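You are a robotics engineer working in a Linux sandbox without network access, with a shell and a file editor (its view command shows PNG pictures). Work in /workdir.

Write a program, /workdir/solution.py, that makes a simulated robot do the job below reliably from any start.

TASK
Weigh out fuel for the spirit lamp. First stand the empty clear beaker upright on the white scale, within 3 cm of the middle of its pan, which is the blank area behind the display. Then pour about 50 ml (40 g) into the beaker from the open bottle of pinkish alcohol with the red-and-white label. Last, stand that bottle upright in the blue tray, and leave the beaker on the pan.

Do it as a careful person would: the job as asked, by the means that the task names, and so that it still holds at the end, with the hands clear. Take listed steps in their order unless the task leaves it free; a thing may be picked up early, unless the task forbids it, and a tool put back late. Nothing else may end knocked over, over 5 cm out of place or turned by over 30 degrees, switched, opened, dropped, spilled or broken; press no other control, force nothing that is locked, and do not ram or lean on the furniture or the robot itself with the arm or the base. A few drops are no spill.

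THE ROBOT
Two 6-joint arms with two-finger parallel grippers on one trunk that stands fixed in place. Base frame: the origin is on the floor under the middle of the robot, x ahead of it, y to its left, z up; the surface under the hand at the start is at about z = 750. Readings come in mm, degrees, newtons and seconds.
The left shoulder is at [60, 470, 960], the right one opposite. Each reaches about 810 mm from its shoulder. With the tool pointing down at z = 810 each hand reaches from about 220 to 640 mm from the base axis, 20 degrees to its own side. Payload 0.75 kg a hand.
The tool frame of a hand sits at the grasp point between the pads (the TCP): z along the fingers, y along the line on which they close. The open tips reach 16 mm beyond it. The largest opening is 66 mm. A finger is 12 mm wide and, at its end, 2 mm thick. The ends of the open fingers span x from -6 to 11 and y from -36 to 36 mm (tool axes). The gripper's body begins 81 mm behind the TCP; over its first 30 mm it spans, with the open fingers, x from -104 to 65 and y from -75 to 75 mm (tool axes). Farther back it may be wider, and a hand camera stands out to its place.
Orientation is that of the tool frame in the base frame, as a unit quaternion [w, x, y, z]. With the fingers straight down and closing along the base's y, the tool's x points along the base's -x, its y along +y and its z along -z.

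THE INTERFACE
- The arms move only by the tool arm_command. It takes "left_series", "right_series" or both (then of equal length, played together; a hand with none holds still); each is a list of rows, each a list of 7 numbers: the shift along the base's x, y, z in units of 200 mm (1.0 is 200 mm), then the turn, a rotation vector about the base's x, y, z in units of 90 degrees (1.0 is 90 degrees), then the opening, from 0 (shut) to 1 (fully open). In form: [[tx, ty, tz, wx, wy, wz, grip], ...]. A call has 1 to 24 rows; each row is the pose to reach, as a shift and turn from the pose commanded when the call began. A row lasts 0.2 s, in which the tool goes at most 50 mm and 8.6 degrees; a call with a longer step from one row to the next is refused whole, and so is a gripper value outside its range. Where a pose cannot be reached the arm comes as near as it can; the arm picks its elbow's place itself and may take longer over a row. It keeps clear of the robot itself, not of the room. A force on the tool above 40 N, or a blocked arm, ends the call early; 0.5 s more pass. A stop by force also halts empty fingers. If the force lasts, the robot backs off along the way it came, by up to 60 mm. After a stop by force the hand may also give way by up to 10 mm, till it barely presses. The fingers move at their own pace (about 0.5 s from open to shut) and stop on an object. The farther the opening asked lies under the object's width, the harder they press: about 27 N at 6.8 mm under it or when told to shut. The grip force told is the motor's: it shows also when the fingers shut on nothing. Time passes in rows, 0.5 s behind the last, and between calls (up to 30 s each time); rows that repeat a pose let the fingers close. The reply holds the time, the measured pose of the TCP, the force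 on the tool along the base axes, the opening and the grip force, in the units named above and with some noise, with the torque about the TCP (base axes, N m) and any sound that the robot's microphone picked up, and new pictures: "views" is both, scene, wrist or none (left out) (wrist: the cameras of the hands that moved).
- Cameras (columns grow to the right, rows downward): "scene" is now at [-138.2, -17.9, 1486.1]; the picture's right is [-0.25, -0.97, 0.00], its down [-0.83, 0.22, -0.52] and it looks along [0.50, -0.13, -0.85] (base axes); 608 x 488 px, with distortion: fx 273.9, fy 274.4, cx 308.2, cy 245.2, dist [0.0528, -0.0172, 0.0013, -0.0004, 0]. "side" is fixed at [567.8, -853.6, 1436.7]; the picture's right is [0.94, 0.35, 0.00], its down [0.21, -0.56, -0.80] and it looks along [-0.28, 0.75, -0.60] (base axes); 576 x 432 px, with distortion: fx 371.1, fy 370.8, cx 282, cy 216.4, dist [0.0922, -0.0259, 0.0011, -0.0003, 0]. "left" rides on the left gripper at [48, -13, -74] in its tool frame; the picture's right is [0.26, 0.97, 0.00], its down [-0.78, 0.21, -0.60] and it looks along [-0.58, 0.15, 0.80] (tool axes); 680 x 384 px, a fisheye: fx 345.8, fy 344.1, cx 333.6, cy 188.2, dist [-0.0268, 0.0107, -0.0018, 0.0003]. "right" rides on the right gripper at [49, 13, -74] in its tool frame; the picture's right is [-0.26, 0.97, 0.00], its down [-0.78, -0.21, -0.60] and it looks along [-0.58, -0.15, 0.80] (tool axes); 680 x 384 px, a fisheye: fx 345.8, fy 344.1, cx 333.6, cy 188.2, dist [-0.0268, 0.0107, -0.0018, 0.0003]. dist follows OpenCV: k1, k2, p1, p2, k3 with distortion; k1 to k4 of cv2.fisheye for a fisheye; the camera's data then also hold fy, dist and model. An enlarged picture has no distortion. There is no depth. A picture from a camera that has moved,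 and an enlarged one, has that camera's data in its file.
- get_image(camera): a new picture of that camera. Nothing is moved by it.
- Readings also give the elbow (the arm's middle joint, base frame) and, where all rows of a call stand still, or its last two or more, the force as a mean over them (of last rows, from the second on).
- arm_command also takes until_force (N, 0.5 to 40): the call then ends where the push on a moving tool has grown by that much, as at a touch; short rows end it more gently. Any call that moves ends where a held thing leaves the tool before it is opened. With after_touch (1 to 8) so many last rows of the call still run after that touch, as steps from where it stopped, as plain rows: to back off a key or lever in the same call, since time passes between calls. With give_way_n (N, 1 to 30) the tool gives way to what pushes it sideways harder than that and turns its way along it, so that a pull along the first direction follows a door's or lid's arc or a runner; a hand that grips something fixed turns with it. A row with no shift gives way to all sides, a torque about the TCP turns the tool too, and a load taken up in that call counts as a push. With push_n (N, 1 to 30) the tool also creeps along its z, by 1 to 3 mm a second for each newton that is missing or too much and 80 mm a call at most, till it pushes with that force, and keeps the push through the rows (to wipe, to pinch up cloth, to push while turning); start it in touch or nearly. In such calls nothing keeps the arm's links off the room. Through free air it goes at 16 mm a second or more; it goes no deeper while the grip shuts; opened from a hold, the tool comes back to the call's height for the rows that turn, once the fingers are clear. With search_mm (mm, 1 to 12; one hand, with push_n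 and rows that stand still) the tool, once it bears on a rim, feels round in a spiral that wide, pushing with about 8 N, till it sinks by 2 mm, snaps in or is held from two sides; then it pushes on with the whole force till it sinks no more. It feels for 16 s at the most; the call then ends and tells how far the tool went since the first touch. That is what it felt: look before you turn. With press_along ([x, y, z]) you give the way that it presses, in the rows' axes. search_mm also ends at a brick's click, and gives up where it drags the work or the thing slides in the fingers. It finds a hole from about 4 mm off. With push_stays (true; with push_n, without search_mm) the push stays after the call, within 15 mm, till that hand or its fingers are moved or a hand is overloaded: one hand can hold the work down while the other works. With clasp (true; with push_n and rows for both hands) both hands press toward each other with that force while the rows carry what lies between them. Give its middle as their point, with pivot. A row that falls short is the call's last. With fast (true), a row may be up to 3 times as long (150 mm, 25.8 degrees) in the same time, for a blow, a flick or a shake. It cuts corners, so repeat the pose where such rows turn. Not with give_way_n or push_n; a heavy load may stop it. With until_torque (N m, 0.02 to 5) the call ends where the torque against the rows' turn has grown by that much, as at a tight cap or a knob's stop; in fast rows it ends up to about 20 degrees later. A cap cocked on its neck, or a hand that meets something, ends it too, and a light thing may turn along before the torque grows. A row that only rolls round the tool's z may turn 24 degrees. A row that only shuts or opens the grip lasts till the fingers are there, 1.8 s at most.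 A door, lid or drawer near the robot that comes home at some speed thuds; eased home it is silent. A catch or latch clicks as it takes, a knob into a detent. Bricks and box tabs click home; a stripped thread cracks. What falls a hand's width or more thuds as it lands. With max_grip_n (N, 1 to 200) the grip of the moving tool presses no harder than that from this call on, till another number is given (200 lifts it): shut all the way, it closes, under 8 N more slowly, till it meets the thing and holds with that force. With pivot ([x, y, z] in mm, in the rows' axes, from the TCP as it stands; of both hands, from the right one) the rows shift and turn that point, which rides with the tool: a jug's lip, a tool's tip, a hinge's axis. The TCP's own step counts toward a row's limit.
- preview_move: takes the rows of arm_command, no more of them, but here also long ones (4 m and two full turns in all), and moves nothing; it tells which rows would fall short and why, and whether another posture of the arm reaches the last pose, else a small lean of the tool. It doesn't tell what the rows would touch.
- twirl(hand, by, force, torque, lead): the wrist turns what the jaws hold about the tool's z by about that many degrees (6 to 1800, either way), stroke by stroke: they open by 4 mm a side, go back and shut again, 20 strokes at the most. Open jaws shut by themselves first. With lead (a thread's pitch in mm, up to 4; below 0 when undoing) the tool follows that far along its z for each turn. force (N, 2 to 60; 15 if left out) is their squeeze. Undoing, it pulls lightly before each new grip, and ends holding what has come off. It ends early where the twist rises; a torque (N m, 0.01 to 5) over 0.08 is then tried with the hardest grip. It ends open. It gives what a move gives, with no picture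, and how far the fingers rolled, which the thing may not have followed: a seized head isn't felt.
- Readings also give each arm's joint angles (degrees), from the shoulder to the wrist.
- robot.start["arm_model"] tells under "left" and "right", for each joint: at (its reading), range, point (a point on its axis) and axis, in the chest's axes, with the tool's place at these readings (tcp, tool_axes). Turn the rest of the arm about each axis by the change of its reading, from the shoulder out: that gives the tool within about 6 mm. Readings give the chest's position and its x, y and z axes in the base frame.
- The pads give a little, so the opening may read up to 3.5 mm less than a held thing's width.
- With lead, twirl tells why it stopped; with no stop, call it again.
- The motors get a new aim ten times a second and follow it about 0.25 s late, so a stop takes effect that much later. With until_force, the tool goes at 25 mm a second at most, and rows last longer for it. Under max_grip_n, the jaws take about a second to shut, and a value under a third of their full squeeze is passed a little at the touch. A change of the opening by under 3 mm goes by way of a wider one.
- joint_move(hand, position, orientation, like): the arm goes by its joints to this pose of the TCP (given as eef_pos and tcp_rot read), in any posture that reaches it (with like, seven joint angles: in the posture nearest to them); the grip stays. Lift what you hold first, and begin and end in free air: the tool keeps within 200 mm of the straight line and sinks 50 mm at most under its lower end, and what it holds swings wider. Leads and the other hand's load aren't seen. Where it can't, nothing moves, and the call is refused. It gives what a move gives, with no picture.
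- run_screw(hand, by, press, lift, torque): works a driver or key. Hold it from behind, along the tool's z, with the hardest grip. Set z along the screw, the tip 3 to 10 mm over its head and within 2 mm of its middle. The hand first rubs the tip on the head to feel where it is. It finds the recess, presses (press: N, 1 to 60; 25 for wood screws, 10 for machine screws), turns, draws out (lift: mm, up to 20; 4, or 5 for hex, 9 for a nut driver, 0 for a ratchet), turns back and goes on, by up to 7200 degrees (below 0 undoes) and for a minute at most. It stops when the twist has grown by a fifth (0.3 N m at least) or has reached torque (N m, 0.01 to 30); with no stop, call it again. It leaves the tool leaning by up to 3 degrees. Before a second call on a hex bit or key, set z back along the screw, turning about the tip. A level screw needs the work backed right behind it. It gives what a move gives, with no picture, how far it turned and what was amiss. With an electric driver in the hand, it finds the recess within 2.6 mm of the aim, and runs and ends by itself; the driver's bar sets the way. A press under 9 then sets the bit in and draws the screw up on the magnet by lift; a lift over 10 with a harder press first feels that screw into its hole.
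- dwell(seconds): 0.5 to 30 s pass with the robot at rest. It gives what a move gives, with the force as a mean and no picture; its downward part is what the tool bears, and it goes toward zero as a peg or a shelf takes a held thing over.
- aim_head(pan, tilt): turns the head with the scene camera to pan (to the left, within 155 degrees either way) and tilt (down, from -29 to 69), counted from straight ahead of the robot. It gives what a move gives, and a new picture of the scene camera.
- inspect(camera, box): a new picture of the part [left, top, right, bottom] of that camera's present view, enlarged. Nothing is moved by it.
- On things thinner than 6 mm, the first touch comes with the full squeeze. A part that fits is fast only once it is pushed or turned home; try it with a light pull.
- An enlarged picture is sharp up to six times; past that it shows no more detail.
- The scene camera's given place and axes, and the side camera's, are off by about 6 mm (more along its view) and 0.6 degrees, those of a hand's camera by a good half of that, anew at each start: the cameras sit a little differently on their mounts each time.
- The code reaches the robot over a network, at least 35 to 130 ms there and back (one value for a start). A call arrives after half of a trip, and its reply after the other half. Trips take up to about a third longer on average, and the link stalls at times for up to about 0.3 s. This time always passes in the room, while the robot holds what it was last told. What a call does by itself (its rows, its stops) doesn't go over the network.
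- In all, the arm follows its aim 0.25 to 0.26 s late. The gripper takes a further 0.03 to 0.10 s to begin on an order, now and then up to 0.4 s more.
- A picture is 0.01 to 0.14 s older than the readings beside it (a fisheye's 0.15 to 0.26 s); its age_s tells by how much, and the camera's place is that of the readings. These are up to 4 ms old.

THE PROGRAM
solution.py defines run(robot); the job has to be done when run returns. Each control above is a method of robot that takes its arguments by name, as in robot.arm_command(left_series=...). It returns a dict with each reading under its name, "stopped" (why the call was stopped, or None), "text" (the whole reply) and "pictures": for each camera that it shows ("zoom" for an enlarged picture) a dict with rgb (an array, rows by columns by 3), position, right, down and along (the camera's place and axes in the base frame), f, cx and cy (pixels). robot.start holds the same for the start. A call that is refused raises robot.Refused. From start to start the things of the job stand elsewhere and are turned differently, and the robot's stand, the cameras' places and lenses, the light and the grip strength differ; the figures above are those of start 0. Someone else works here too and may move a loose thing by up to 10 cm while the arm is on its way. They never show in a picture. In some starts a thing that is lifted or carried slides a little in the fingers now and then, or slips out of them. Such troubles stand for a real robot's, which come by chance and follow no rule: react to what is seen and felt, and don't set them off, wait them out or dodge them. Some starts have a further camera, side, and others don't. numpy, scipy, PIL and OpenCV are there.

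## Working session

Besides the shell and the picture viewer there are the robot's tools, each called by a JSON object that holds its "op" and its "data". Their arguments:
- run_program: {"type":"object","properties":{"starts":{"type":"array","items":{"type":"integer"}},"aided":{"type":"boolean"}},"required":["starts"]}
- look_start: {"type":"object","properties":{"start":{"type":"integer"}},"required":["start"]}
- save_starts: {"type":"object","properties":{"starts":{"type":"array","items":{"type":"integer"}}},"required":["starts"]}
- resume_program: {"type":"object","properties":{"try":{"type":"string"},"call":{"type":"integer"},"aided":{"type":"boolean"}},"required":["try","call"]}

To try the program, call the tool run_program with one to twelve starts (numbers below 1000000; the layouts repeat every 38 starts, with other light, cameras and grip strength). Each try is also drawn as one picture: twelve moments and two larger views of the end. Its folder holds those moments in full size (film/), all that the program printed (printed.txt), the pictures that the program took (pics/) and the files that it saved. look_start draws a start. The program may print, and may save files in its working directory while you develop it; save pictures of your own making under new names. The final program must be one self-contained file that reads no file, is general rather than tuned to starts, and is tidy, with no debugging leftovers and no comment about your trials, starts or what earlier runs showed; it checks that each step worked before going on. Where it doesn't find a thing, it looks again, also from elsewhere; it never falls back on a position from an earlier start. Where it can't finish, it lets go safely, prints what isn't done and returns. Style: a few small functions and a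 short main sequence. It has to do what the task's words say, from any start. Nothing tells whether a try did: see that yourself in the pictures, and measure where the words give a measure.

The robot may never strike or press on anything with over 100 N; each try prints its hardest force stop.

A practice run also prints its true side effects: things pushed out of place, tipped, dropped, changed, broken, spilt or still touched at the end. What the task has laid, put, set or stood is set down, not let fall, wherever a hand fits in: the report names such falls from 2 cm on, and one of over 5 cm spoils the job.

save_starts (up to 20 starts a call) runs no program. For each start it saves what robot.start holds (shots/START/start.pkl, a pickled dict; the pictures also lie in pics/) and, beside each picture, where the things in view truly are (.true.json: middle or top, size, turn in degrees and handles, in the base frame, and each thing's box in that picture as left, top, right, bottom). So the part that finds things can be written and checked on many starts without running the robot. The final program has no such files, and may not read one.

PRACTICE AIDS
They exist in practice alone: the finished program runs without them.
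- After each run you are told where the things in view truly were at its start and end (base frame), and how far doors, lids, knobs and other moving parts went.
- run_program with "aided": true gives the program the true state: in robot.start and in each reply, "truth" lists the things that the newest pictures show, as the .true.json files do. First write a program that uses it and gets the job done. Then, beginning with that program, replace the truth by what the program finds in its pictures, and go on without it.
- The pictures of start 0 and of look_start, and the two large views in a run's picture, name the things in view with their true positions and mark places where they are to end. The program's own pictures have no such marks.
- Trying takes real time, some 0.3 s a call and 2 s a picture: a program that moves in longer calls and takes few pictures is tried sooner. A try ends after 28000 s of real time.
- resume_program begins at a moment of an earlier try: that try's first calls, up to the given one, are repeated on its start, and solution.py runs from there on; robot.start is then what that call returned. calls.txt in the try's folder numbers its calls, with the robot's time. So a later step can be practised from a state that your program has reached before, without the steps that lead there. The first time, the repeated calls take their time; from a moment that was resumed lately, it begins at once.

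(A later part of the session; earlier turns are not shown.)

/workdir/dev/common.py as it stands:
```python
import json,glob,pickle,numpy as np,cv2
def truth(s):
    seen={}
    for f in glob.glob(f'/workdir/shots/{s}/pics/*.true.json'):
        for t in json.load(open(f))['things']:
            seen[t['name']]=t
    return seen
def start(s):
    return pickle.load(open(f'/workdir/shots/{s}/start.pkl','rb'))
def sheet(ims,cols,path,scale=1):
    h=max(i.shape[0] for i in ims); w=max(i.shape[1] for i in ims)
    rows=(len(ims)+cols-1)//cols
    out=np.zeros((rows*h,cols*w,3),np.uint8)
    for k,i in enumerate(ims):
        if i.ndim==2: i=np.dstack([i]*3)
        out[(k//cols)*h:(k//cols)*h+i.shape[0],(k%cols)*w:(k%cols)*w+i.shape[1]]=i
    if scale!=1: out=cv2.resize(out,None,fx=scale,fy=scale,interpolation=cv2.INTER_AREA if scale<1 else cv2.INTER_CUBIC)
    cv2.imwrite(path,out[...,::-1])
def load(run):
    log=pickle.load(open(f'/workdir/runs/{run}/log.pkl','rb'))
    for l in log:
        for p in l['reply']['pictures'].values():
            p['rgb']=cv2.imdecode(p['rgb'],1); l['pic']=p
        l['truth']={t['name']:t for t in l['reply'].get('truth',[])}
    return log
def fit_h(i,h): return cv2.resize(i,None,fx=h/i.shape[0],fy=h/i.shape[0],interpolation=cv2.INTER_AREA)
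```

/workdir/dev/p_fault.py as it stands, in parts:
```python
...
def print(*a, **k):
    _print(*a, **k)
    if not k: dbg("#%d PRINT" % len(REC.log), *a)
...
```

View /workdir/pics/h37.png

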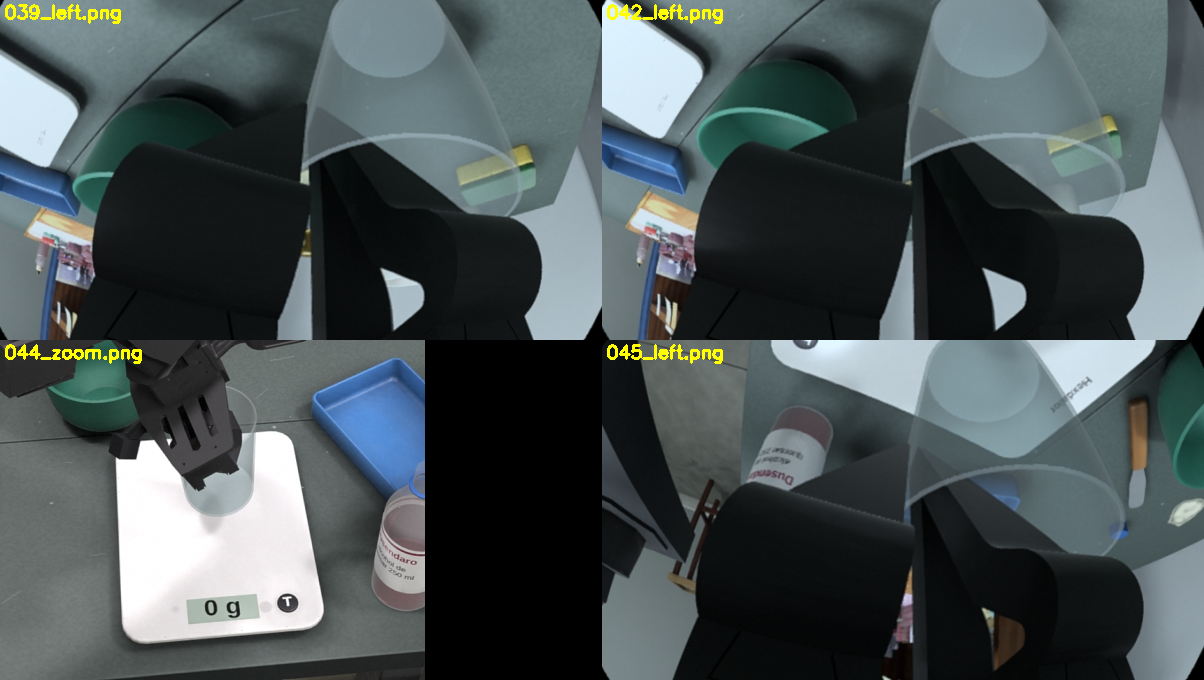

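```bash
cd /workdir/dev; ls; md5sum ../solution.py final_v1.py; cat p_job.py
```

```text
build.sh
common.py
disp.pkl
ed.py
ends.py
exp1.py
exp2.py
exp3.py
exp4.py
exp5.py
exp6.py
exp7.py
exp_base.py
final_v1.py
held.py
kin.py
o1
o2
o3
o4
o5
p_arm.py
p_fault.py
p_geom.py
p_glyph.py
p_job.py
p_read.py
p_rec.py
p_see.py
p_things.py
sm.py
t1.py
t10.py
t11.py
t12.py
t13.py
t14.py
t15.py
t2.py
t3.py
t4.py
t5.py
t6.py
t7.py
t8.py
t9.py
t_disp.py
t_v.py
tr.sh
vis.py
b60ea372ba69c2b926f41b751b241e03  ../solution.py
b60ea372ba69c2b926f41b751b241e03  final_v1.py


class Bench:
    """Where the things stand and what the scale shows, as seen by the cameras that overlook the table."""

    def __init__(self, robot):
        self.robot, self.cameras = robot, dict(robot.start["pictures"])
        self.last, self.shift = {}, np.zeros(3)
        self.tare, self.poured, self.dry_pours = None, 0, 0
        self.undone = [STAND, POUR, STOW]

    def survey(self):
        """Faces the table; the scale's known size tells the scene camera's true distance."""
        self.turn_head(*HEAD_AIMS[0])
        self.shift = self.locate(SCALE).slide

    def turn_head(self, pan, tilt):
        self.cameras.update(self.robot.aim_head(pan=pan, tilt=tilt)["pictures"])

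    def zoom(self, point, half, camera="scene"):
        """An enlarged picture of what lies within `half` mm of a point."""
        whole = self.cameras[camera]
        frame = np.array(whole["rgb"].shape[1::-1])
        size = np.minimum(half * whole["f"] / np.linalg.norm(point - whole["position"]) * np.array([1.25, 1]), frame / 2)
        middle = np.clip(project(whole, point), size, frame - size)
        box = np.r_[middle - size, middle + size].round().astype(int).tolist()
        picture = self.robot.inspect(camera=camera, box=box)["pictures"]["zoom"]
        return dict(picture, position=picture["position"] + self.shift * (camera == "scene"))

    def spot(self, thing, near, within, camera="scene"):
        """The thing standing upright within so many mm of `near`, else None."""
        picture = self.zoom(near + UP * thing.middle, thing.size + within, camera)
        found = fit(picture, thing, near, [within, within, 22, 0, 0, thing.yaw])
        if found.score < thing.least:
            return None
        scale = self.last.get(SCALE.name)
        on_pan = scale and np.all(np.abs((found.pos - scale.pos) @ scale.rot)[:2] < [90, 80])
        ray = found.pos - picture["position"]
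        found.slide = ray * ((PAN_TOP if on_pan else thing.rests) - found.pos[2]) / ray[2]
        found.pos = found.pos + found.slide
        return found

    def search(self, thing, near, camera="scene"):
        """Looks round `near`, if there is such a place, then all over the table; a second, closer look confirms a find."""
        for place, within in [(near, 120)] * (near is not None) + [(np.array([x, y, thing.rests]), 170) for x, y in SEARCH_AREAS]:
            found = self.spot(thing, place, within, camera)
            found = found and self.spot(thing, found.pos, 25, camera)
            if found:
                return found

    def locate(self, thing, near=None):
        """The thing's present place; looks from other viewpoints too before it gives up."""
        if near is None and thing.name in self.last:
            last = self.last[thing.name]
            found, near = self.spot(thing, last.pos, 40), last.pos
            if found and np.linalg.norm(found.pos - near) < 6 and angle(found.rot[:, 0], last.rot[:, 0]) < 2:
                return last
        found = self.search(thing, near)
        for aim in HEAD_AIMS[::-1]:
            if not found:
                self.turn_head(*aim)
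                found = self.search(thing, near)
        for camera in ("side", "left"):
            if not found and camera in self.cameras:
                self.cameras.update(self.robot.get_image(camera=camera)["pictures"])
                found = self.search(thing, near, camera)
        if not found:
            raise Trouble(f"the {thing.name} is not to be seen standing upright")
        self.last[thing.name] = found
        return found

    def unmoved(self, thing):
        before = self.last[thing.name].pos
        return np.linalg.norm(self.locate(thing).pos - before) < 10

    def glance(self):
        """Grams on the display, or None."""
        scale = self.last[SCALE.name]
        return read_display(self.zoom(scale.pos + [-45, 0, 45], 100), scale.pos, scale.rot)

    def weigh(self):
        for _ in range(2):
            grams = self.glance()
            if grams is not None:
                return grams
        raise Trouble("the display can't be read")


def close_in(arm, thing, near, grasp, stages):
    """Nears a grasp in stages of (leeway, mm short of it, step), looking before each; gives the thing's pose."""
    seen = SimpleNamespace(pos=near, rot=np.eye(3))
    for within, short, step in stages:
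        seen = arm.look(thing, seen.pos, seen.rot, within, 6)
        if not seen:
            raise Trouble(f"the {thing.name} is not where the {arm.side} hand expects it")
        point, rot, way_in = grasp
        lean = leaning(UP, seen.rot[:, 2])
        arm.move(seen.pos + lean @ (point - short * way_in), lean @ rot, step, within=2.5)
    return seen


def take_hold(arm, thing, seen, force):
    """Shuts the fingers on the thing, lifts it and checks how it hangs."""
    arm.set_grip(0, max_grip_n=force)
    arm.held = SimpleNamespace(thing=thing, taken=(seen.pos, arm.aim[1]),
                               pos=(seen.pos - arm.pos) @ arm.rot, rot=arm.rot.T @ seen.rot)
    check_hold(arm)
    arm.move(arm.aim[0] + UP * 45, step=10, within=5)
    check_hold(arm)
    check_slide(arm)


def measure_hold(arm):
    """Measures anew how the thing sits in the fingers, where the hand's camera can tell."""
    held = arm.held
    for within, tilt in held.thing.play:
        seen = arm.look(held.thing, arm.pos + arm.rot @ held.pos, arm.rot @ held.rot, within, tilt)
        if seen:
            held.pos, held.rot = (seen.pos - arm.pos) @ arm.rot, arm.rot.T @ seen.rot
            return


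def check_hold(arm):
    narrowest, widest = arm.held.thing.gap
    if not narrowest < arm.gap < widest:
        raise Trouble(f"the {arm.held.thing.name} is not properly in the fingers")
    measure_hold(arm)


def check_slide(arm):
    if -arm.held.pos @ arm.held.rot[:, 2] > arm.held.thing.top_grip:
        raise Trouble(f"the {arm.held.thing.name} has slid down in the fingers")


def standing_pose(arm, foot, rot):
    """The tool pose, turned about as `rot`, that has the held thing's foot at `foot`, as upright as the reach allows."""
    lean = turn_between(np.eye(3), leaning(rot @ arm.held.rot[:, 2], UP))
    rots = [turn(share * lean) @ rot for share in (1, 0.7, 0.4, 0)]
    poses = [(foot - r @ arm.held.pos, r) for r in rots]
    return next((pose for pose in poses if arm.reaches(*pose)), poses[-1])


def carry(arm, foot, rot):
    """Takes the held thing to a place in the air, rising first if that is higher."""
    pos, rot = standing_pose(arm, foot, rot)
    if pos[2] > arm.aim[0][2] + 20:
        arm.move(flat(arm.aim[0]) + UP * pos[2], step=15)
    arm.move(pos, rot, within=5)


def lower(arm, landed=lambda: False):
    """Lowers the held thing until it has landed, or the hand has stopped sinking and stays behind its aim."""
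    arm.move(arm.aim[0] - UP * 7, step=4)
    heights = []
    for _ in range(25):
        heights.append(arm.pos[2])
        lag = arm.pos[2] - arm.aim[0][2]
        if landed() or lag > 15 or (lag > 6 and len(heights) > 3 and np.ptp(heights[-4:]) < 3):
            return
        arm.follow([(arm.aim[0] - UP * 3, arm.aim[1])], learn=False)
    raise Trouble(f"the {arm.held.thing.name} finds nothing to stand on")


def let_go(arm):
    """Opens the fingers, backs off and parks."""
    arm.held = None
    if arm.grip < 1:
        arm.set_grip(1.0)
    if arm.pos[2] < 960:
        arm.move(arm.aim[0] - 70 * arm.aim[1][:, 2] + UP * 20, step=10)
        arm.move(flat(arm.aim[0]) + UP * 1020)
    arm.park(arm.posture)


def withdraw(arm):
    """Puts back what the hand still holds and gets it out of the way."""
    if arm.held and arm.gap > BEAKER.gap[0]:
        foot, rot = arm.held.taken
        if np.linalg.norm(flat(arm.pos + arm.rot @ arm.held.pos - foot)) > 25:
            for height in (70, 30):
                measure_hold(arm)
                carry(arm, foot + UP * height, rot)
        lower(arm)
    let_go(arm)


def carry_over(bench, arm, support, offset, rot):
    """Brings the held thing to a place given on the support's axes, going after the support if it has been moved."""
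    for _ in range(3):
        place = bench.last[support.name].pos + bench.last[support.name].rot @ offset
        carry(arm, place + arm.bias, rot)
        if bench.unmoved(support):
            return place
    raise Trouble(f"the {support.name} doesn't stay in place")


def pitch_toward(arm, *places):
    """The steepest pitch at which the tool reaches these places."""
    return np.interp(max(map(arm.distance, places)), [600, 700, 760], [75, 51, 30])


def beaker_route(bench, left, right):
    """The hand for the beaker and its goal on the scale's axes: the pan or, if neither hand reaches both, a place between."""
    scale, foot = bench.last[SCALE.name], bench.last[BEAKER.name].pos
    between = np.array([-100, 145, TABLE - PAN_TOP])
    arm = max(left, right, key=lambda arm: pitch_toward(arm, foot, scale.pos))
    if pitch_toward(arm, foot, scale.pos) > 62 or np.linalg.norm(scale.pos + scale.rot @ between - foot) < 40:
        return arm, np.zeros(3)
    return left, between


def pick_beaker(bench, arm, offset):
    """Pinches the beaker's wall from above, just under the rim; the beaker is too wide for the fingers to span."""
    scale, foot = bench.last[SCALE.name], bench.last[BEAKER.name].pos
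    rot = tool_rot(arm.bearing(foot) - 20 * arm.sign, pitch_toward(arm, foot, scale.pos + scale.rot @ offset))
    lookout = foot + UP * 95 - rot @ [-20, 10 * arm.sign, 70]
    arm.park(OVERHEAD)
    arm.grip = 0.75
    arm.move(flat(lookout) + UP * 1000, rot)
    arm.move(lookout, within=5)
    side = -arm.sign * rot[:, 1]
    rot = turn(np.cross(UP, side) * 4) @ rot
    seen = close_in(arm, BEAKER, foot, (UP * 84 + side * 34, rot, rot[:, 2]), [(35, 48, 15), (12, 8, 8), (10, 0, 5)])
    arm.bias = seen.pos - foot
    take_hold(arm, BEAKER, seen, 20)


def place_beaker(bench, arm, offset):
    """Stands the beaker on the pan, lowering it until the display answers, or on the table beside the scale."""
    scale, (taken, rot) = bench.last[SCALE.name], arm.held.taken
    rot = turn(UP * (arm.bearing(scale.pos + scale.rot @ offset) - arm.bearing(taken))) @ rot
    goal = carry_over(bench, arm, SCALE, offset + UP * 42, rot) - UP * 42
    check_hold(arm)
    carry(arm, goal + arm.bias + UP * 25, rot)
    empty = None if offset.any() else bench.glance()
    lower(arm, lambda: empty is not None and (bench.glance() or 0) > empty + 1)
    let_go(arm)
    bench.locate(BEAKER, near=goal)


def beaker_on_pan(bench):
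    pan = bench.locate(SCALE).pos
    return np.linalg.norm(bench.locate(BEAKER).pos - pan) < 22


def bottle_approach(arm, grip):
    """Poses over and behind the bottle, from a side that keeps the arm clear of the robot's body with some margin."""
    ways = []
    for bearing in arm.bearing(grip) + np.arange(5, 90, 10):
        rot, lookout = tool_rot(bearing, 25), grip - 90 * heading(bearing) + UP * 15
        way = [(flat(lookout) + UP * 1000, tool_rot(bearing, 15)), (lookout, rot)]
        if len(ways) < 2 and arm.can_follow(way + [(grip - UP * 10, rot)]):
            ways.append(way)
    if not ways:
        raise Trouble("the bottle is out of reach")
    return ways[-1]


def pick_bottle(bench, arm):
    """Grips the bottle from the side, round its label; it barely fits, so the hand looks again as it closes in."""
    arm.park(SIDEWAYS)
    foot = bench.locate(BOTTLE).pos
    above, (lookout, rot) = bottle_approach(arm, foot + UP * 75)
    arm.move(*above)
    if not bench.unmoved(BOTTLE):
        raise Trouble("the bottle has moved")
    arm.move(lookout, rot, within=5)
    seen = close_in(arm, BOTTLE, foot, (UP * 75, rot, unit(flat(rot[:, 2]))), [(45, 55, 15), (12, 30, 8), (10, 0, 6)])
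    arm.bias = seen.pos - foot
    take_hold(arm, BOTTLE, seen, 200)


def watch_bottle(bench, arm):
    """Sees where the bottle, held upright, truly is and corrects the arm's bias; gives the bottle's true axis."""
    check_hold(arm)
    foot, rot = arm.pos + arm.rot @ arm.held.pos, arm.rot @ arm.held.rot
    for within in (35, 70):
        picture = bench.zoom(foot - arm.bias + 85 * rot[:, 2], 90 + within)
        seen = fit(picture, BOTTLE, foot - arm.bias, [within, within, 20, 7, 7, 7], rot)
        if seen.score > BOTTLE.least:
            arm.bias = foot - seen.pos + 100 * (rot[:, 2] - seen.rot[:, 2])
            return seen.rot[:, 2]
    raise Trouble("the bottle in the hand is hidden")


def pouring_pose(arm, rim, bearing, roll):
    """The tool pose at a roll on the way to the one at which the mouth hangs over the rim; higher while upright."""
    pouring = tool_rot(bearing, 25, -95)
    axis = pouring @ arm.held.rot[:, 2]
    mouth = rim + arm.bias - 10 * unit(flat(axis)) + UP * 55
    pos = mouth - pouring @ arm.held.pos - 158 * axis
    return pos + UP * np.interp(roll, [0, 60], [50, 0]), tool_rot(bearing, 25, -roll)


def trickle(bench, arm, goal):
    """Rolls the bottle on in small steps, slowing the flow as the display nears `goal`, then tips it back."""
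    pos, rot = arm.sent
    roll, limit, flow, grams = 0.0, 26.0, 0, bench.weigh()
    before = grams
    try:
        while goal - grams > flow / 3:
            if roll > limit:
                bench.dry_pours += 1
                raise Trouble("the display doesn't follow the pouring")
            wanted = np.clip((goal - grams) / 5, 1, 4)
            roll += np.clip((2.5 * wanted - 1.5 * flow) / 5.5, 0, 0.9) if grams > before else 1.2
            arm.send([(pos, rot @ turn(-UP * roll))])
            flow = max(bench.weigh() - grams, 0)
            grams += flow
            if flow and grams > before + 1:
                limit = roll + 3
    finally:
        arm.send([(pos, rot @ turn(-UP * r)) for r in np.r_[np.arange(roll - 8, 0, -8), 0]])


def take_aim(bench, arm, bearing):
    """Holds the bottle upright beside the beaker and sees where both are; gives the middle of the beaker's rim."""
    pos, rot = pouring_pose(arm, bench.last[BEAKER.name].pos + UP * 95, bearing, 0)
    beside = pos - 125 * heading(bearing)
    arm.move(flat(beside) + UP * arm.aim[0][2], rot)
    arm.move(beside, within=5)
    watch_bottle(bench, arm)
    check_slide(arm)
    if not beaker_on_pan(bench):
        raise Trouble("the beaker is off the middle of the pan")
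    return bench.last[BEAKER.name].pos + UP * 95


def pour(bench, arm):
    """Tips the bottle over the beaker until the display shows enough, and rights it again whatever happens."""
    bearing = arm.bearing(bench.last[BEAKER.name].pos) + 12
    rim = take_aim(bench, arm, bearing)
    arm.move(*pouring_pose(arm, rim, bearing, 0))
    try:
        arm.move(*pouring_pose(arm, rim, bearing, 65), step=3)
        check_hold(arm)
        arm.move(*pouring_pose(arm, rim, bearing, 65), step=8, within=4)
        short = 70 - angle(arm.rot @ arm.held.rot[:, 2], UP)
        arm.send([(arm.sent[0], arm.sent[1] @ turn(-UP * short * share)) for share in (0.25, 0.5, 0.75, 1)])
        for _ in range(3):
            if bench.weigh() < bench.tare + GRAMS - 2:
                trickle(bench, arm, bench.tare + GRAMS)
                arm.robot.dwell(seconds=1)
    finally:
        arm.move(*pouring_pose(arm, rim, bearing, 0), step=3)
        arm.move(arm.aim[0] - 125 * heading(bearing))


def place_bottle(bench, arm):
    """Comes in high enough to leave the tray in view, then sets the bottle upright in its middle."""
    rot = tool_rot(arm.bearing(bench.last[TRAY.name].pos) + 35, 25)
    goal = carry_over(bench, arm, TRAY, UP * 135, rot) - UP * 135
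    for height in (55, 36):
        rot = leaning(watch_bottle(bench, arm), UP) @ arm.rot
        middle = goal + arm.bias + UP * (height + 100)
        arm.move(middle - rot @ (arm.held.pos + 100 * arm.held.rot[:, 2]), rot, step=12, within=3)
    lower(arm)
    let_go(arm)
    bench.locate(BOTTLE, near=goal)


def bottle_in_tray(bench):
    tray = bench.locate(TRAY)
    return np.all(np.abs((bench.locate(BOTTLE).pos - tray.pos) @ tray.rot)[:2] < [54, 29])


def take_stock(bench):
    """Notes which steps are still to be done, by what the cameras and the display show; gives those worth trying."""
    if not bench.last:
        bench.survey()
    if not beaker_on_pan(bench):
        bench.undone = [STAND, POUR, STOW]
        return bench.undone
    grams = bench.weigh()
    bench.tare = grams if bench.tare is None else bench.tare
    bench.poured = grams - bench.tare
    bench.undone = [POUR] * (bench.poured < GRAMS - 3) + [STOW]
    if bottle_in_tray(bench):
        bench.undone.remove(STOW)
    return [step for step in bench.undone if step != POUR or bench.dry_pours < 2]


def next_step(bench, left, right, steps):
    if STAND in steps:
        arm, offset = beaker_route(bench, left, right)
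        pick_beaker(bench, arm, offset)
        place_beaker(bench, arm, offset)
    else:
        pick_bottle(bench, right)
        if POUR in steps:
            pour(bench, right)
        place_bottle(bench, right)


def run(robot):
    bench, left, right = Bench(robot), Arm(robot, "left"), Arm(robot, "right")
    for attempt in range(ATTEMPTS + 2):
        try:
            withdraw(left)
            withdraw(right)
            steps = take_stock(bench)
            if not steps or attempt >= ATTEMPTS:
                break
            next_step(bench, left, right, steps)
        except (Trouble, robot.Refused) as trouble:
            print(trouble)
    print("Not done: " + "; ".join(bench.undone) if bench.undone else f"Done: {bench.poured} g poured.")
```

```bash
cd /workdir/dev; cat p_arm.py; cat p_things.py; cat build.sh; cat ends.py
```

```text
class Trouble(Exception):
    """A step did not go as it should."""


def line(start, end, step, degrees, ease=False):
    """Poses from `start` (left out) to `end`, on average no farther apart than the given steps."""
    shift, twist = end[0] - start[0], turn_between(start[1], end[1])
    count = int(max(np.linalg.norm(shift) / step, np.linalg.norm(twist) / degrees)) + 1
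    parts = np.arange(1, count + 1) / count
    if ease:
        parts = parts * parts * (3 - 2 * parts)
    return [(start[0] + s * shift, turn(s * twist) @ start[1]) for s in parts]


class Arm:
    """One arm, moved along straight lines with its joints' sag and friction made up for."""

    def __init__(self, robot, side):
        self.robot, self.side, self.sign = robot, side, 1 if side == "left" else -1
        model = robot.start["arm_model"][side]
        chest = np.array(robot.start["chest position"])
        self.used = np.linalg.norm(model["axis"], axis=1) > 0
        self.axes = unit(np.array(model["axis"])[self.used])
        self.points = np.array(model["point"])[self.used] + chest
        self.home = np.array(model["at"])[self.used]
        self.home_pose = np.array(model["tcp"]) + chest, Rotation.from_matrix(np.transpose(model["tool_axes"])).as_matrix()
        self.shoulder = self.points[1]
        # How far each joint's command must lead it while its angle falls (row 0) and rises (row 1).
        self.lead = np.array([[-0.2, -0.7, -0.9, -0.15, -0.4, -0.2], [0.2, -0.1, 0.1, 0.15, 0.2, 0.2]])
        self.way = np.zeros(6)
        self.grip = 1.0
        self.bias = np.zeros(3)  # the hand's place as read, less its place as the scene camera sees it
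        self.held = None
        self.posture, self.parked = OVERHEAD, False
        self.note(robot.start)
        self.aim = self.sent = self.pos, self.rot
        # The fingers' place in the hand's own picture tells how its camera sits on the mount.
        fingers = fit(robot.start["pictures"][side], FINGERS, self.pos, [13, 13, 13, 0, 0, 0], self.rot)
        self.mount = (fingers.pos - self.pos) @ self.rot * (fingers.score > FINGERS.least)

    def forward(self, joints):
        """Tool position, orientation and Jacobian (mm and degrees) at these joint angles."""
        rot, shift, frames = np.eye(3), np.zeros(3), []
        for axis, point, step in zip(self.axes, self.points, turn(self.axes * (joints - self.home)[:, None])):
            frames.append((rot @ axis, rot @ point + shift))
            shift, rot = shift + rot @ (point - step @ point), rot @ step
        pos = rot @ self.home_pose[0] + shift
        axes, points = np.transpose(frames, (1, 0, 2))
        return pos, rot @ self.home_pose[1], np.c_[np.radians(np.cross(axes, pos - points)), axes].T

    def inverse(self, pos, rot, joints):
        """Joint angles for a pose, in the posture nearest to `joints`."""
        for _ in range(30):
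            p, r, jac = self.forward(joints)
            miss = np.r_[pos - p, turn_between(r, rot)]
            if np.abs(miss).max() < 0.01:
                break
            step = np.linalg.solve(jac.T @ jac + 1e-3 * np.eye(6), jac.T @ miss)
            joints = joints + step * min(1, 15 / np.abs(step).max())
        return joints

    def distance(self, place):
        return np.linalg.norm(flat(place - self.shoulder))

    def bearing(self, place):
        return azimuth(place - self.shoulder)

    def reaches(self, pos, rot):
        """Whether the tool gets there with the elbow still somewhat bent."""
        joints = self.inverse(pos, rot, self.joints)
        return joints[2] > 25 and np.linalg.norm(self.forward(joints)[0] - pos) < 1

    def note(self, reply):
        w, x, y, z = reply[self.side + "_tcp_rot"]
        self.pos = np.array(reply[self.side + "_eef_pos"], float)
        self.rot = Rotation.from_quat([x, y, z, w]).as_matrix()
        self.gap = reply[self.side + "_finger_gap"]
        self.joints = self.inverse(self.pos, self.rot, np.array(reply[self.side + "_joint angles"])[self.used])

    def shares(self):
        return np.array([1 - self.way, 1 + self.way]) / 2

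    def command_for(self, joints, pos):
        """The pose to command so that the joints come to rest at these angles; the shoulder sags with reach."""
        lead = self.lead.copy()
        lead[0, 1] -= 0.0026 * self.distance(pos)
        return self.forward(joints + (lead * self.shares()).sum(0))[:2]

    def rows(self, poses):
        rows = [np.r_[(p - self.sent[0]) / 200, turn_between(self.sent[1], r) / 90, self.grip].tolist() for p, r in poses]
        return {self.side + "_series": rows}

    def can_follow(self, poses):
        return "fall short" not in self.robot.preview_move(**self.rows(poses))["text"]

    def send(self, poses, **options):
        """Plays commanded poses as they are."""
        self.parked = False
        for first in range(0, len(poses), 20):
            part = poses[first:first + 20]
            reply = self.robot.arm_command(**self.rows(part), **options)
            self.note(reply)
            self.sent = part[-1]
            if reply["stopped"] or "out of reach" in reply["text"] or np.linalg.norm(self.sent[0] - self.pos) > 60:
                self.aim, self.sent = (self.pos, self.rot), self.command_for(self.joints, self.pos)
                raise Trouble(f"the {self.side} arm stopped: {reply['stopped'] or 'out of reach'}")

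    def follow(self, poses, learn=True):
        """Takes the tool through poses, one a row, and learns the leads from where it ends."""
        joints, commands = self.joints, [self.sent]
        for pos, rot in poses:
            last, joints = joints, self.inverse(pos, rot, joints)
            self.way = np.clip(self.way + (joints - last) / 0.08, -1, 1)
            commands += line(commands[-1], self.command_for(joints, pos), 48, 8.2)
        self.aim = poses[-1]
        self.send(commands[1:])
        if learn:
            self.lead += 0.8 * self.shares() * np.clip(joints - self.joints, -1, 1)

    def move(self, pos, rot=None, step=30, within=np.inf):
        """An eased straight move of about `step` mm a row, corrected until the readings are `within` mm of it."""
        self.follow(line(self.aim, (pos, self.aim[1] if rot is None else rot), step, 5, ease=True))
        for _ in range(4):
            if np.linalg.norm((pos - self.pos) * [1, 1, 0.6]) < within:
                break
            self.follow([self.aim])

    def park(self, posture):
        if self.parked and posture == self.posture:
            return
        pos, rot, _ = self.forward(np.array(posture, float))
        like = np.zeros(len(self.used))
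        like[self.used] = posture
        self.note(self.robot.joint_move(hand=self.side, position=pos.tolist(), like=like.tolist(),
                                        orientation=np.roll(Rotation.from_matrix(rot).as_quat(), 1).tolist()))
        self.aim = self.sent = pos, rot
        self.posture, self.parked = posture, True

    def set_grip(self, opening, **options):
        self.grip = opening
        self.send([self.sent] * 2, **options)

    def look(self, thing, pos, rot, within, tilt):
        """The thing's pose by the hand's camera, in the frame of the arm's readings, or None."""
        for _ in range(2):
            picture = self.robot.get_image(camera=self.side)["pictures"][self.side]
            picture = dict(picture, position=picture["position"] - self.rot @ self.mount)
            found = fit(picture, thing, pos, np.repeat([within, tilt], 3), rot)
            if found.score > 0.85 * thing.least:
                return found

TABLE, PAN_TOP, TRAY_FLOOR = 750.0, 768.0, 754.0
GRAMS = 40
STAND, POUR, STOW = "stand the beaker on the scale", "pour the alcohol", "stand the bottle in the tray"
ATTEMPTS = 10
# Parked postures, out of the cameras' way: joint angles from shoulder to wrist, with the fingers down or level.
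OVERHEAD, SIDEWAYS = [0, -20, 100, 0, 95, 0], [-5, -12, 158, 0, -56, 0]
HEAD_AIMS = [(-6, 50), (10, 62)]
SEARCH_AREAS = [(x, y) for x in (370, 560) for y in (-60, -360, 240)]

# What a curve of an outline should lie on in a picture.
EDGE, BLUE_LINE, RED_LINE, BLUE, WHITE = np.eye(5)

# A thing `rests` at a height, lies within `size` of its `middle`, may be turned by `yaw` and needs a score of `least`.
# Held, it leaves a `gap` between the fingers, may shift by its `play` (mm, degrees) and is gripped below `top_grip`.
# The outline of a `round` thing is curves (kind, (height, radius) from, to, weight) about the middle of its foot.
BEAKER = SimpleNamespace(
    name="beaker", rests=TABLE, middle=75, size=70, yaw=0, least=0.42, gap=(0.5, 14), play=[(8, 14)], top_grip=99,
    round=[("ring", (95, 35.9), (95, 35.9), 2 * EDGE), ("ring", (2, 28.6), (2, 28.6), EDGE),
           ("sides", (4, 30.1), (92, 35.6), EDGE)])
BOTTLE = SimpleNamespace(
    name="bottle", rests=TABLE, middle=80, size=85, yaw=0, least=0.3, gap=(40, 62), play=[(10, 8), (35, 12)], top_grip=93,
    round=[("ring", (157, 10.8), (157, 10.8), EDGE / 3), ("ring", (141, 12.5), (141, 12.5), BLUE_LINE),
           ("ring", (140, 14), (140, 14), EDGE / 2), ("sides", (113, 23.8), (128, 16), EDGE / 3),
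           ("sides", (101, 27.9), (107, 26.7), EDGE / 3), ("ring", (91.5, 28.7), (91.5, 28.7), EDGE / 2),
           ("ring", (85.7, 28.7), (85.7, 28.7), EDGE / 2), ("front", (85.7, 28.7), (85.7, 28.7), 2 * RED_LINE),
           ("sides", (31, 28.7), (91, 28.7), EDGE), ("front", (30.3, 28.7), (30.3, 28.7), EDGE),
           ("front", (1, 27.5), (1, 27.5), EDGE / 2)])


def rectangle(x, z, a, b, corner, weight):
    """The straight stretches of a level rectangle with round corners, its half sizes being a and b."""
    return [((x + s * a, corner - b, z), (x + s * a, b - corner, z), weight) for s in (-1, 1)] + [
        ((x + corner - a, s * b, z), (x + a - corner, s * b, z), weight) for s in (-1, 1)]


# Other outlines are straight `lines` (from, to, weight) about the middle of the pan or floor, or about the TCP.
SCALE = SimpleNamespace(name="scale", rests=PAN_TOP, middle=0, size=115, yaw=25, least=0.55, round=None, lines=(
    rectangle(-19, 0, 110.8, 84.9, 18, 2 * EDGE) + rectangle(-103, 0, 12, 30, 1, EDGE) + rectangle(-5, 0, 75, 70, 10, WHITE)))
TRAY = SimpleNamespace(name="tray", rests=TRAY_FLOOR, middle=15, size=95, yaw=90, least=0.5, round=None, lines=(
    rectangle(0, 26, 79.4, 54.3, 10, 2 * EDGE) + rectangle(0, 26, 72, 47, 10, BLUE) + rectangle(0, 0, 70, 45, 10, BLUE)))
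FINGERS = SimpleNamespace(name="fingers", middle=0, least=0.6, round=None, lines=[
    (np.multiply(start, [1, s, 1]), np.multiply(end, [1, s, 1]), weight) for s in (-1, 1) for start, end, weight in (
        ((8.4, 33.1, 16), (-1.5, 32.9, 16), EDGE / 2), ((-1.5, 32.9, 16), (-14.9, 36.2, -25), EDGE),
        ((8.4, 33.1, 16), (13.5, 45.1, -10), EDGE))])
cd /workdir/dev
cat p_geom.py p_things.py p_glyph.py p_see.py p_read.py p_arm.py p_job.py $1 > ../solution.py
python3 -m py_compile ../solution.py; rm -rf ../__pycache__
"""python3 ends.py RUN : the last pictures of display, beaker and tray of each start"""
import glob,sys,re,cv2,numpy as np
from common import sheet
ims=[]
for d in sorted(glob.glob('/workdir/runs/%s_start*'%sys.argv[1]),key=lambda d:int(re.findall(r'start(\d+)',d)[0])):
    Z=sorted(glob.glob(d+'/pics/*_zoom.png'),key=lambda f:int(f.split('/')[-1].split('_')[0]))
    for f in (Z[-3],Z[-2]):
        im=cv2.resize(cv2.imread(f)[...,::-1],(340,272),interpolation=cv2.INTER_AREA).copy()
        cv2.putText(im,d.split('_')[-1],(4,18),0,.6,(255,255,0),2); ims.append(im)
sheet(ims,4,'/workdir/pics/ends_%s.png'%sys.argv[1])
```

```bash
cd /workdir/dev; python3 ends.py 018; ls /workdir/shots | wc -l; ls /workdir/runs | tail -12; python3 - <<'E'
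import json,glob
f=sorted(glob.glob('/workdir/shots/37/pics/*scene.true.json'))
print(f)
print(open(f[0]).read()[:2500])
E
```

```text
20
017_start26
017_start27
017_start28
017_start29
018_start30
018_start31
018_start32
018_start33
018_start34
018_start35
018_start36
018_start37
[]Traceback (most recent call last):
  File "<stdin>", line 4, in <module>
IndexError: list index out of range
```

View /workdir/pics/ends_018.png

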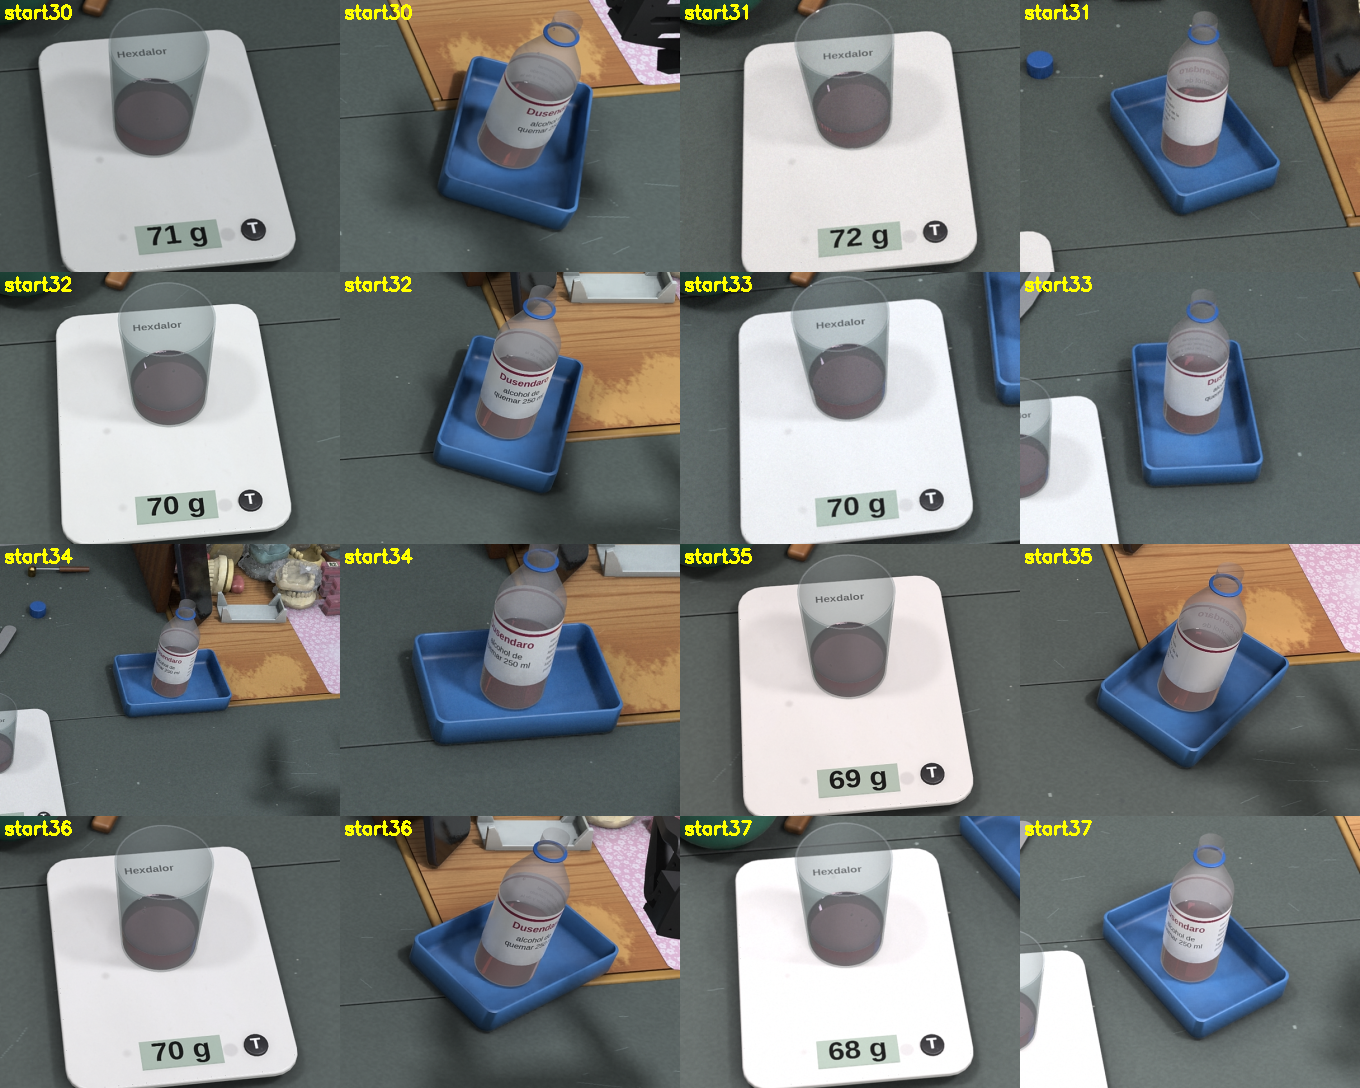

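```bash
cd /workdir/dev; python3 - <<'E'
import json,glob,numpy as np
f=sorted(glob.glob('/workdir/shots/0/pics/*scene*.true.json'))
print(f)
d=json.load(open(f[0]))
print(json.dumps(d)[:3500])
E
ls /workdir/runs/018_start37; cat /workdir/runs/018_start37/printed.txt; sed -n 1,90p /workdir/runs/018_start37/calls.txt | cut -c1-170
```

```text
['/workdir/shots/0/pics/000_scene.true.json']
{"time_s": 0.0, "things": [{"name": "water beaker", "centre": [416.0, 218.0, 798.0], "size": [72.0, 70.0, 95.0], "yaw": 152.0, "tilt": 0, "foot_top_z": [750.0, 845.0], "box": [167, 208, 203, 244]}, {"name": "kitchen scale pan", "top": [418.0, -2.0, 768.0], "size": [146.0, 140.0], "yaw": -90.0}, {"name": "alcohol bottle", "centre": [379.0, -294.0, 829.0], "size": [56.0, 56.0, 158.0], "yaw": -69.0, "tilt": 0, "foot_top_z": [750.0, 908.0], "box": [344, 176, 366, 219]}, {"name": "finished tray", "top": [537.0, -354.0, 754.0], "size": [154.0, 104.0], "yaw": -96.0}, {"name": "kitchen scale tare button", "centre": [314.0, -57.0, 769.0], "handles": [[314.0, -57.0, 771.0]], "moves": "slides", "axis": [0.0, 0.0, -1.0], "now": -0.0, "shut_open": [0.0, 2.0], "box": [282, 239, 289, 244]}, {"name": "kitchen scale", "centre": [400.0, -2.0, 759.0], "size": [170.0, 220.0, 18.0], "yaw": -90.0, "tilt": 0, "foot_top_z": [750.0, 768.0], "box": [232, 193, 296, 258]}, {"name": "green mixing bowl", "centre": [580.0, 108.0, 788.0], "size": [120.0, 117.0, 76.0], "yaw": -90.0, "tilt": 0, "foot_top_z": [750.0, 826.0], "box": [201, 169, 236, 199]}, {"name": "blue job tray", "centre": [537.0, -354.0, 765.0], "size": [160.0, 110.0, 30.0], "yaw": -96.0, "tilt": 0, "foot_top_z": [750.0, 780.0], "box": [329, 157, 380, 189]}, {"name": "plaster mixing spatula", "centre": [633.0, -11.0, 755.0], "size": [186.0, 22.0, 11.0],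 "yaw": -28.0, "tilt": 0, "foot_top_z": [750.0, 761.0], "box": [243, 156, 265, 194]}]}
calls.txt
film
film.png
pics
printed.txt
solution.py
the beaker is not where the left hand expects it
Done: 38 g poured.
1 3.1 s joint_move
2 5.0 s joint_move
3 6.2 s aim_head
4 6.3 s inspect
5 7.2 s inspect
6 8.2 s inspect
7 9.2 s inspect
8 9.7 s inspect
9 10.4 s inspect
10 11.2 s inspect
11 14.8 s arm_command
12 16.3 s arm_command
13 16.4 s get_image
14 18.3 s arm_command
15 18.4 s get_image
16 19.0 s get_image
17 20.9 s arm_command
18 23.4 s arm_command
19 24.5 s arm_command
20 26.0 s joint_move
21 26.1 s inspect
22 26.8 s inspect
23 27.2 s inspect
24 27.6 s inspect
25 30.9 s arm_command
26 32.4 s arm_command
27 32.5 s get_image
28 34.3 s arm_command
29 34.5 s get_image
30 36.9 s arm_command
31 37.1 s get_image
32 38.6 s arm_command
33 41.6 s arm_command
34 41.7 s get_image
35 44.0 s arm_command
36 44.1 s get_image
37 47.4 s arm_command
38 47.5 s inspect
39 48.5 s get_image
40 50.0 s arm_command
41 50.1 s inspect
42 51.2 s arm_command
43 51.3 s inspect
44 52.2 s arm_command
45 52.3 s inspect
46 53.1 s arm_command
47 53.3 s inspect
48 54.1 s arm_command
49 54.3 s inspect
50 55.2 s arm_command
51 55.3 s inspect
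52 56.2 s arm_command
53 56.3 s inspect
54 57.1 s arm_command
55 57.3 s inspect
56 58.8 s arm_command
57 61.2 s arm_command
58 62.5 s arm_command
59 64.6 s joint_move
60 64.8 s inspect
61 65.2 s inspect
62 65.7 s inspect
63 66.8 s inspect
64 71.0 s arm_command
65 72.2 s arm_command
66 72.4 s get_image
67 74.5 s arm_command
68 75.4 s arm_command
69 75.5 s get_image
70 77.7 s arm_command
71 77.9 s get_image
72 79.5 s arm_command
73 82.7 s arm_command
74 82.8 s get_image
75 85.0 s arm_command
76 85.2 s get_image
77 86.8 s arm_command
78 86.9 s inspect
79 87.9 s get_image
80 89.3 s arm_command
81 89.4 s inspect
82 90.5 s arm_command
83 90.6 s inspect
84 91.5 s arm_command
85 91.6 s inspect
86 92.5 s arm_command
87 92.6 s inspect
88 93.5 s arm_command
89 93.6 s inspect
90 94.5 s arm_command
```

{"op": "look_start", "data": {"start": 37}}

```text
clock: 0.0
left_eef_pos: [330.3, 129.1, 1051.1]
left_tcp_rot: [-0.003, 0.0, 1.0, 0.004]
left_ft_force: [0.8, -0.4, -0.5]
left_moment: [0.03, 0.01, -0.03]
left_finger_gap: 66.0
left_grip_force: 0.0
left_joint angles: [51.6, 15.5, 0.0, 71.1, 0.0, 94.0, 51.5]
left_elbow: [146.1, 362.1, 1232.9]
right_eef_pos: [323.0, -145.7, 1051.4]
right_tcp_rot: [-0.004, -0.001, 1.0, -0.003]
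right_ft_force: [-1.3, -0.7, 0.0]
right_moment: [0.01, 0.03, 0.0]
right_finger_gap: 66.0
right_grip_force: 0.1
right_joint angles: [50.9, 11.8, 0.0, 76.3, 0.1, 92.4, 50.8]
right_elbow: [135.0, -377.1, 1242.1]
chest position: [-0.0, 0.1, 960.0]
chest axes: [[1.0, 0.0, 0.0], [0.0, 1.0, 0.0], [0.0, 0.0, 1.0]]
head pan, tilt: [-0.4, 49.4]
pictures: runs/019_start37/pics/000_scene.png, runs/019_start37/pics/000_right.png, runs/019_start37/pics/000_left.png, runs/019_start37/pics/000_side.png
```

View /workdir/runs/019_start37/pics/000_side.png

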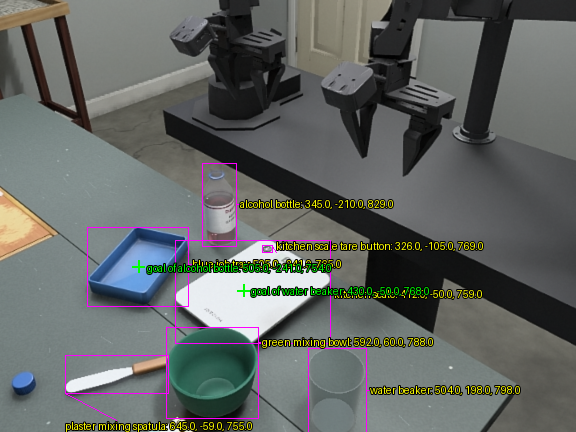

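```bash
cd /workdir/dev; python3 - <<'E'
import json,glob,numpy as np
for s in range(20):
    T={}
    for f in glob.glob('/workdir/shots/%d/pics/*.true.json'%s):
        for t in json.load(open(f))['things']: T[t['name']]=t
    pan=np.array(T['kitchen scale pan']['top']); yaw=np.radians(T['kitchen scale pan']['yaw']+90)
    R=np.array([[np.cos(yaw),-np.sin(yaw)],[np.sin(yaw),np.cos(yaw)]])
    out=[]
    for n,t in T.items():
        if n in('kitchen scale pan','kitchen scale','kitchen scale tare button','finished tray'):continue
        c=np.array(t.get('centre',t.get('top')))
        out.append('%s %s'%(n.split()[-1],((c-pan)[:2]@R).round().astype(int).tolist()))
    print(s,pan[:2],round(np.degrees(yaw)),'; '.join(sorted(out)))
E
```

```text
0 [418.  -2.] 0 beaker [-2, 220]; bottle [-39, -292]; bowl [162, 110]; spatula [215, -9]; tray [119, -352]
1 [ 418. -113.] 0 beaker [-16, 209]; bottle [-70, -296]; bowl [162, 110]; dish [287, -501]; note [274, -519]; phone [295, -367]; spatula [215, -9]; tray [134, -335]
2 [ 418. -134.] 0 beaker [-121, 185]; bottle [-82, -308]; tray [142, -185]
3 [418.  18.] 0 beaker [-101, 244]; bottle [-33, -262]; bowl [162, 110]; spatula [215, -9]; tray [111, -239]
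4 [368.   2.] 0 beaker [-57, 176]; bottle [-128, -214]; bowl [162, 110]; spatula [215, -9]; tray [69, -326]
5 [468.  66.] 0 beaker [-90, 249]; bottle [-156, -174]; bowl [162, 110]; tray [60, -290]
6 [368. -11.] 0 beaker [38, 199]; bottle [-34, -178]; bowl [162, 110]; spatula [215, -9]
7 [468. -91.] 0 beaker [20, 200]; bottle [-125, -195]; bowl [162, 110]
8 [418. -54.] 0 beaker [-116, 254]; bottle [1, -272]; bowl [162, 110]; spatula [215, -9]; tray [145, -187]
9 [ 418. -138.] 0 beaker [57, 278]; bottle [-70, -216]; bowl [162, 110]
10 [ 418. -104.] 0 beaker [-4, 226]; bottle [-132, -141]; bowl [162, 110]; tray [101, -277]
11 [ 468. -101.] 0 beaker [-40, 262]; bottle [-87, -190]; bowl [162, 110]; tray [110, -317]
12 [418. -97.] 0 beaker [0, 277]; bottle [-96, -249]; bowl [162, 110]; tray [159, -258]
13 [372.   0.] 0 beaker [-71, 257]; bottle [-66, -212]; bowl [167, 101]; spatula [215, -9]; tray [124, -253]
14 [418. 104.] 0 arm [283, 160]; articulator [297, 160]; beaker [-113, 191]; bottle [-93, -164]; bowl [162, 110]; drawer [81, 46]; spatula [215, -9]
15 [336.   0.] 0 beaker [46, 144]; bottle [-29, -170]; bowl [162, 110]; spatula [215, -9]; tray [214, -314]
16 [468. -44.] 0 beaker [-40, 294]; bottle [-119, -139]; bowl [162, 110]; spatula [215, -9]; tray [61, -298]
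17 [339.  50.] 0 arm [283, 160]; articulator [297, 160]; beaker [-33, 238]; bottle [-28, -298]; bowl [162, 110]; cap [332, -100]; drawer [160, 100]; spatula [215, -9]; tray [203, -232]
18 [418.  -8.] 0 beaker [-42, 289]; bottle [-64, -227]; bowl [162, 110]; spatula [215, -9]; tray [148, -204]
19 [468. -43.] 0 beaker [-60, 197]; bottle [-144, -172]; bowl [162, 110]; tray [89, -231]
```

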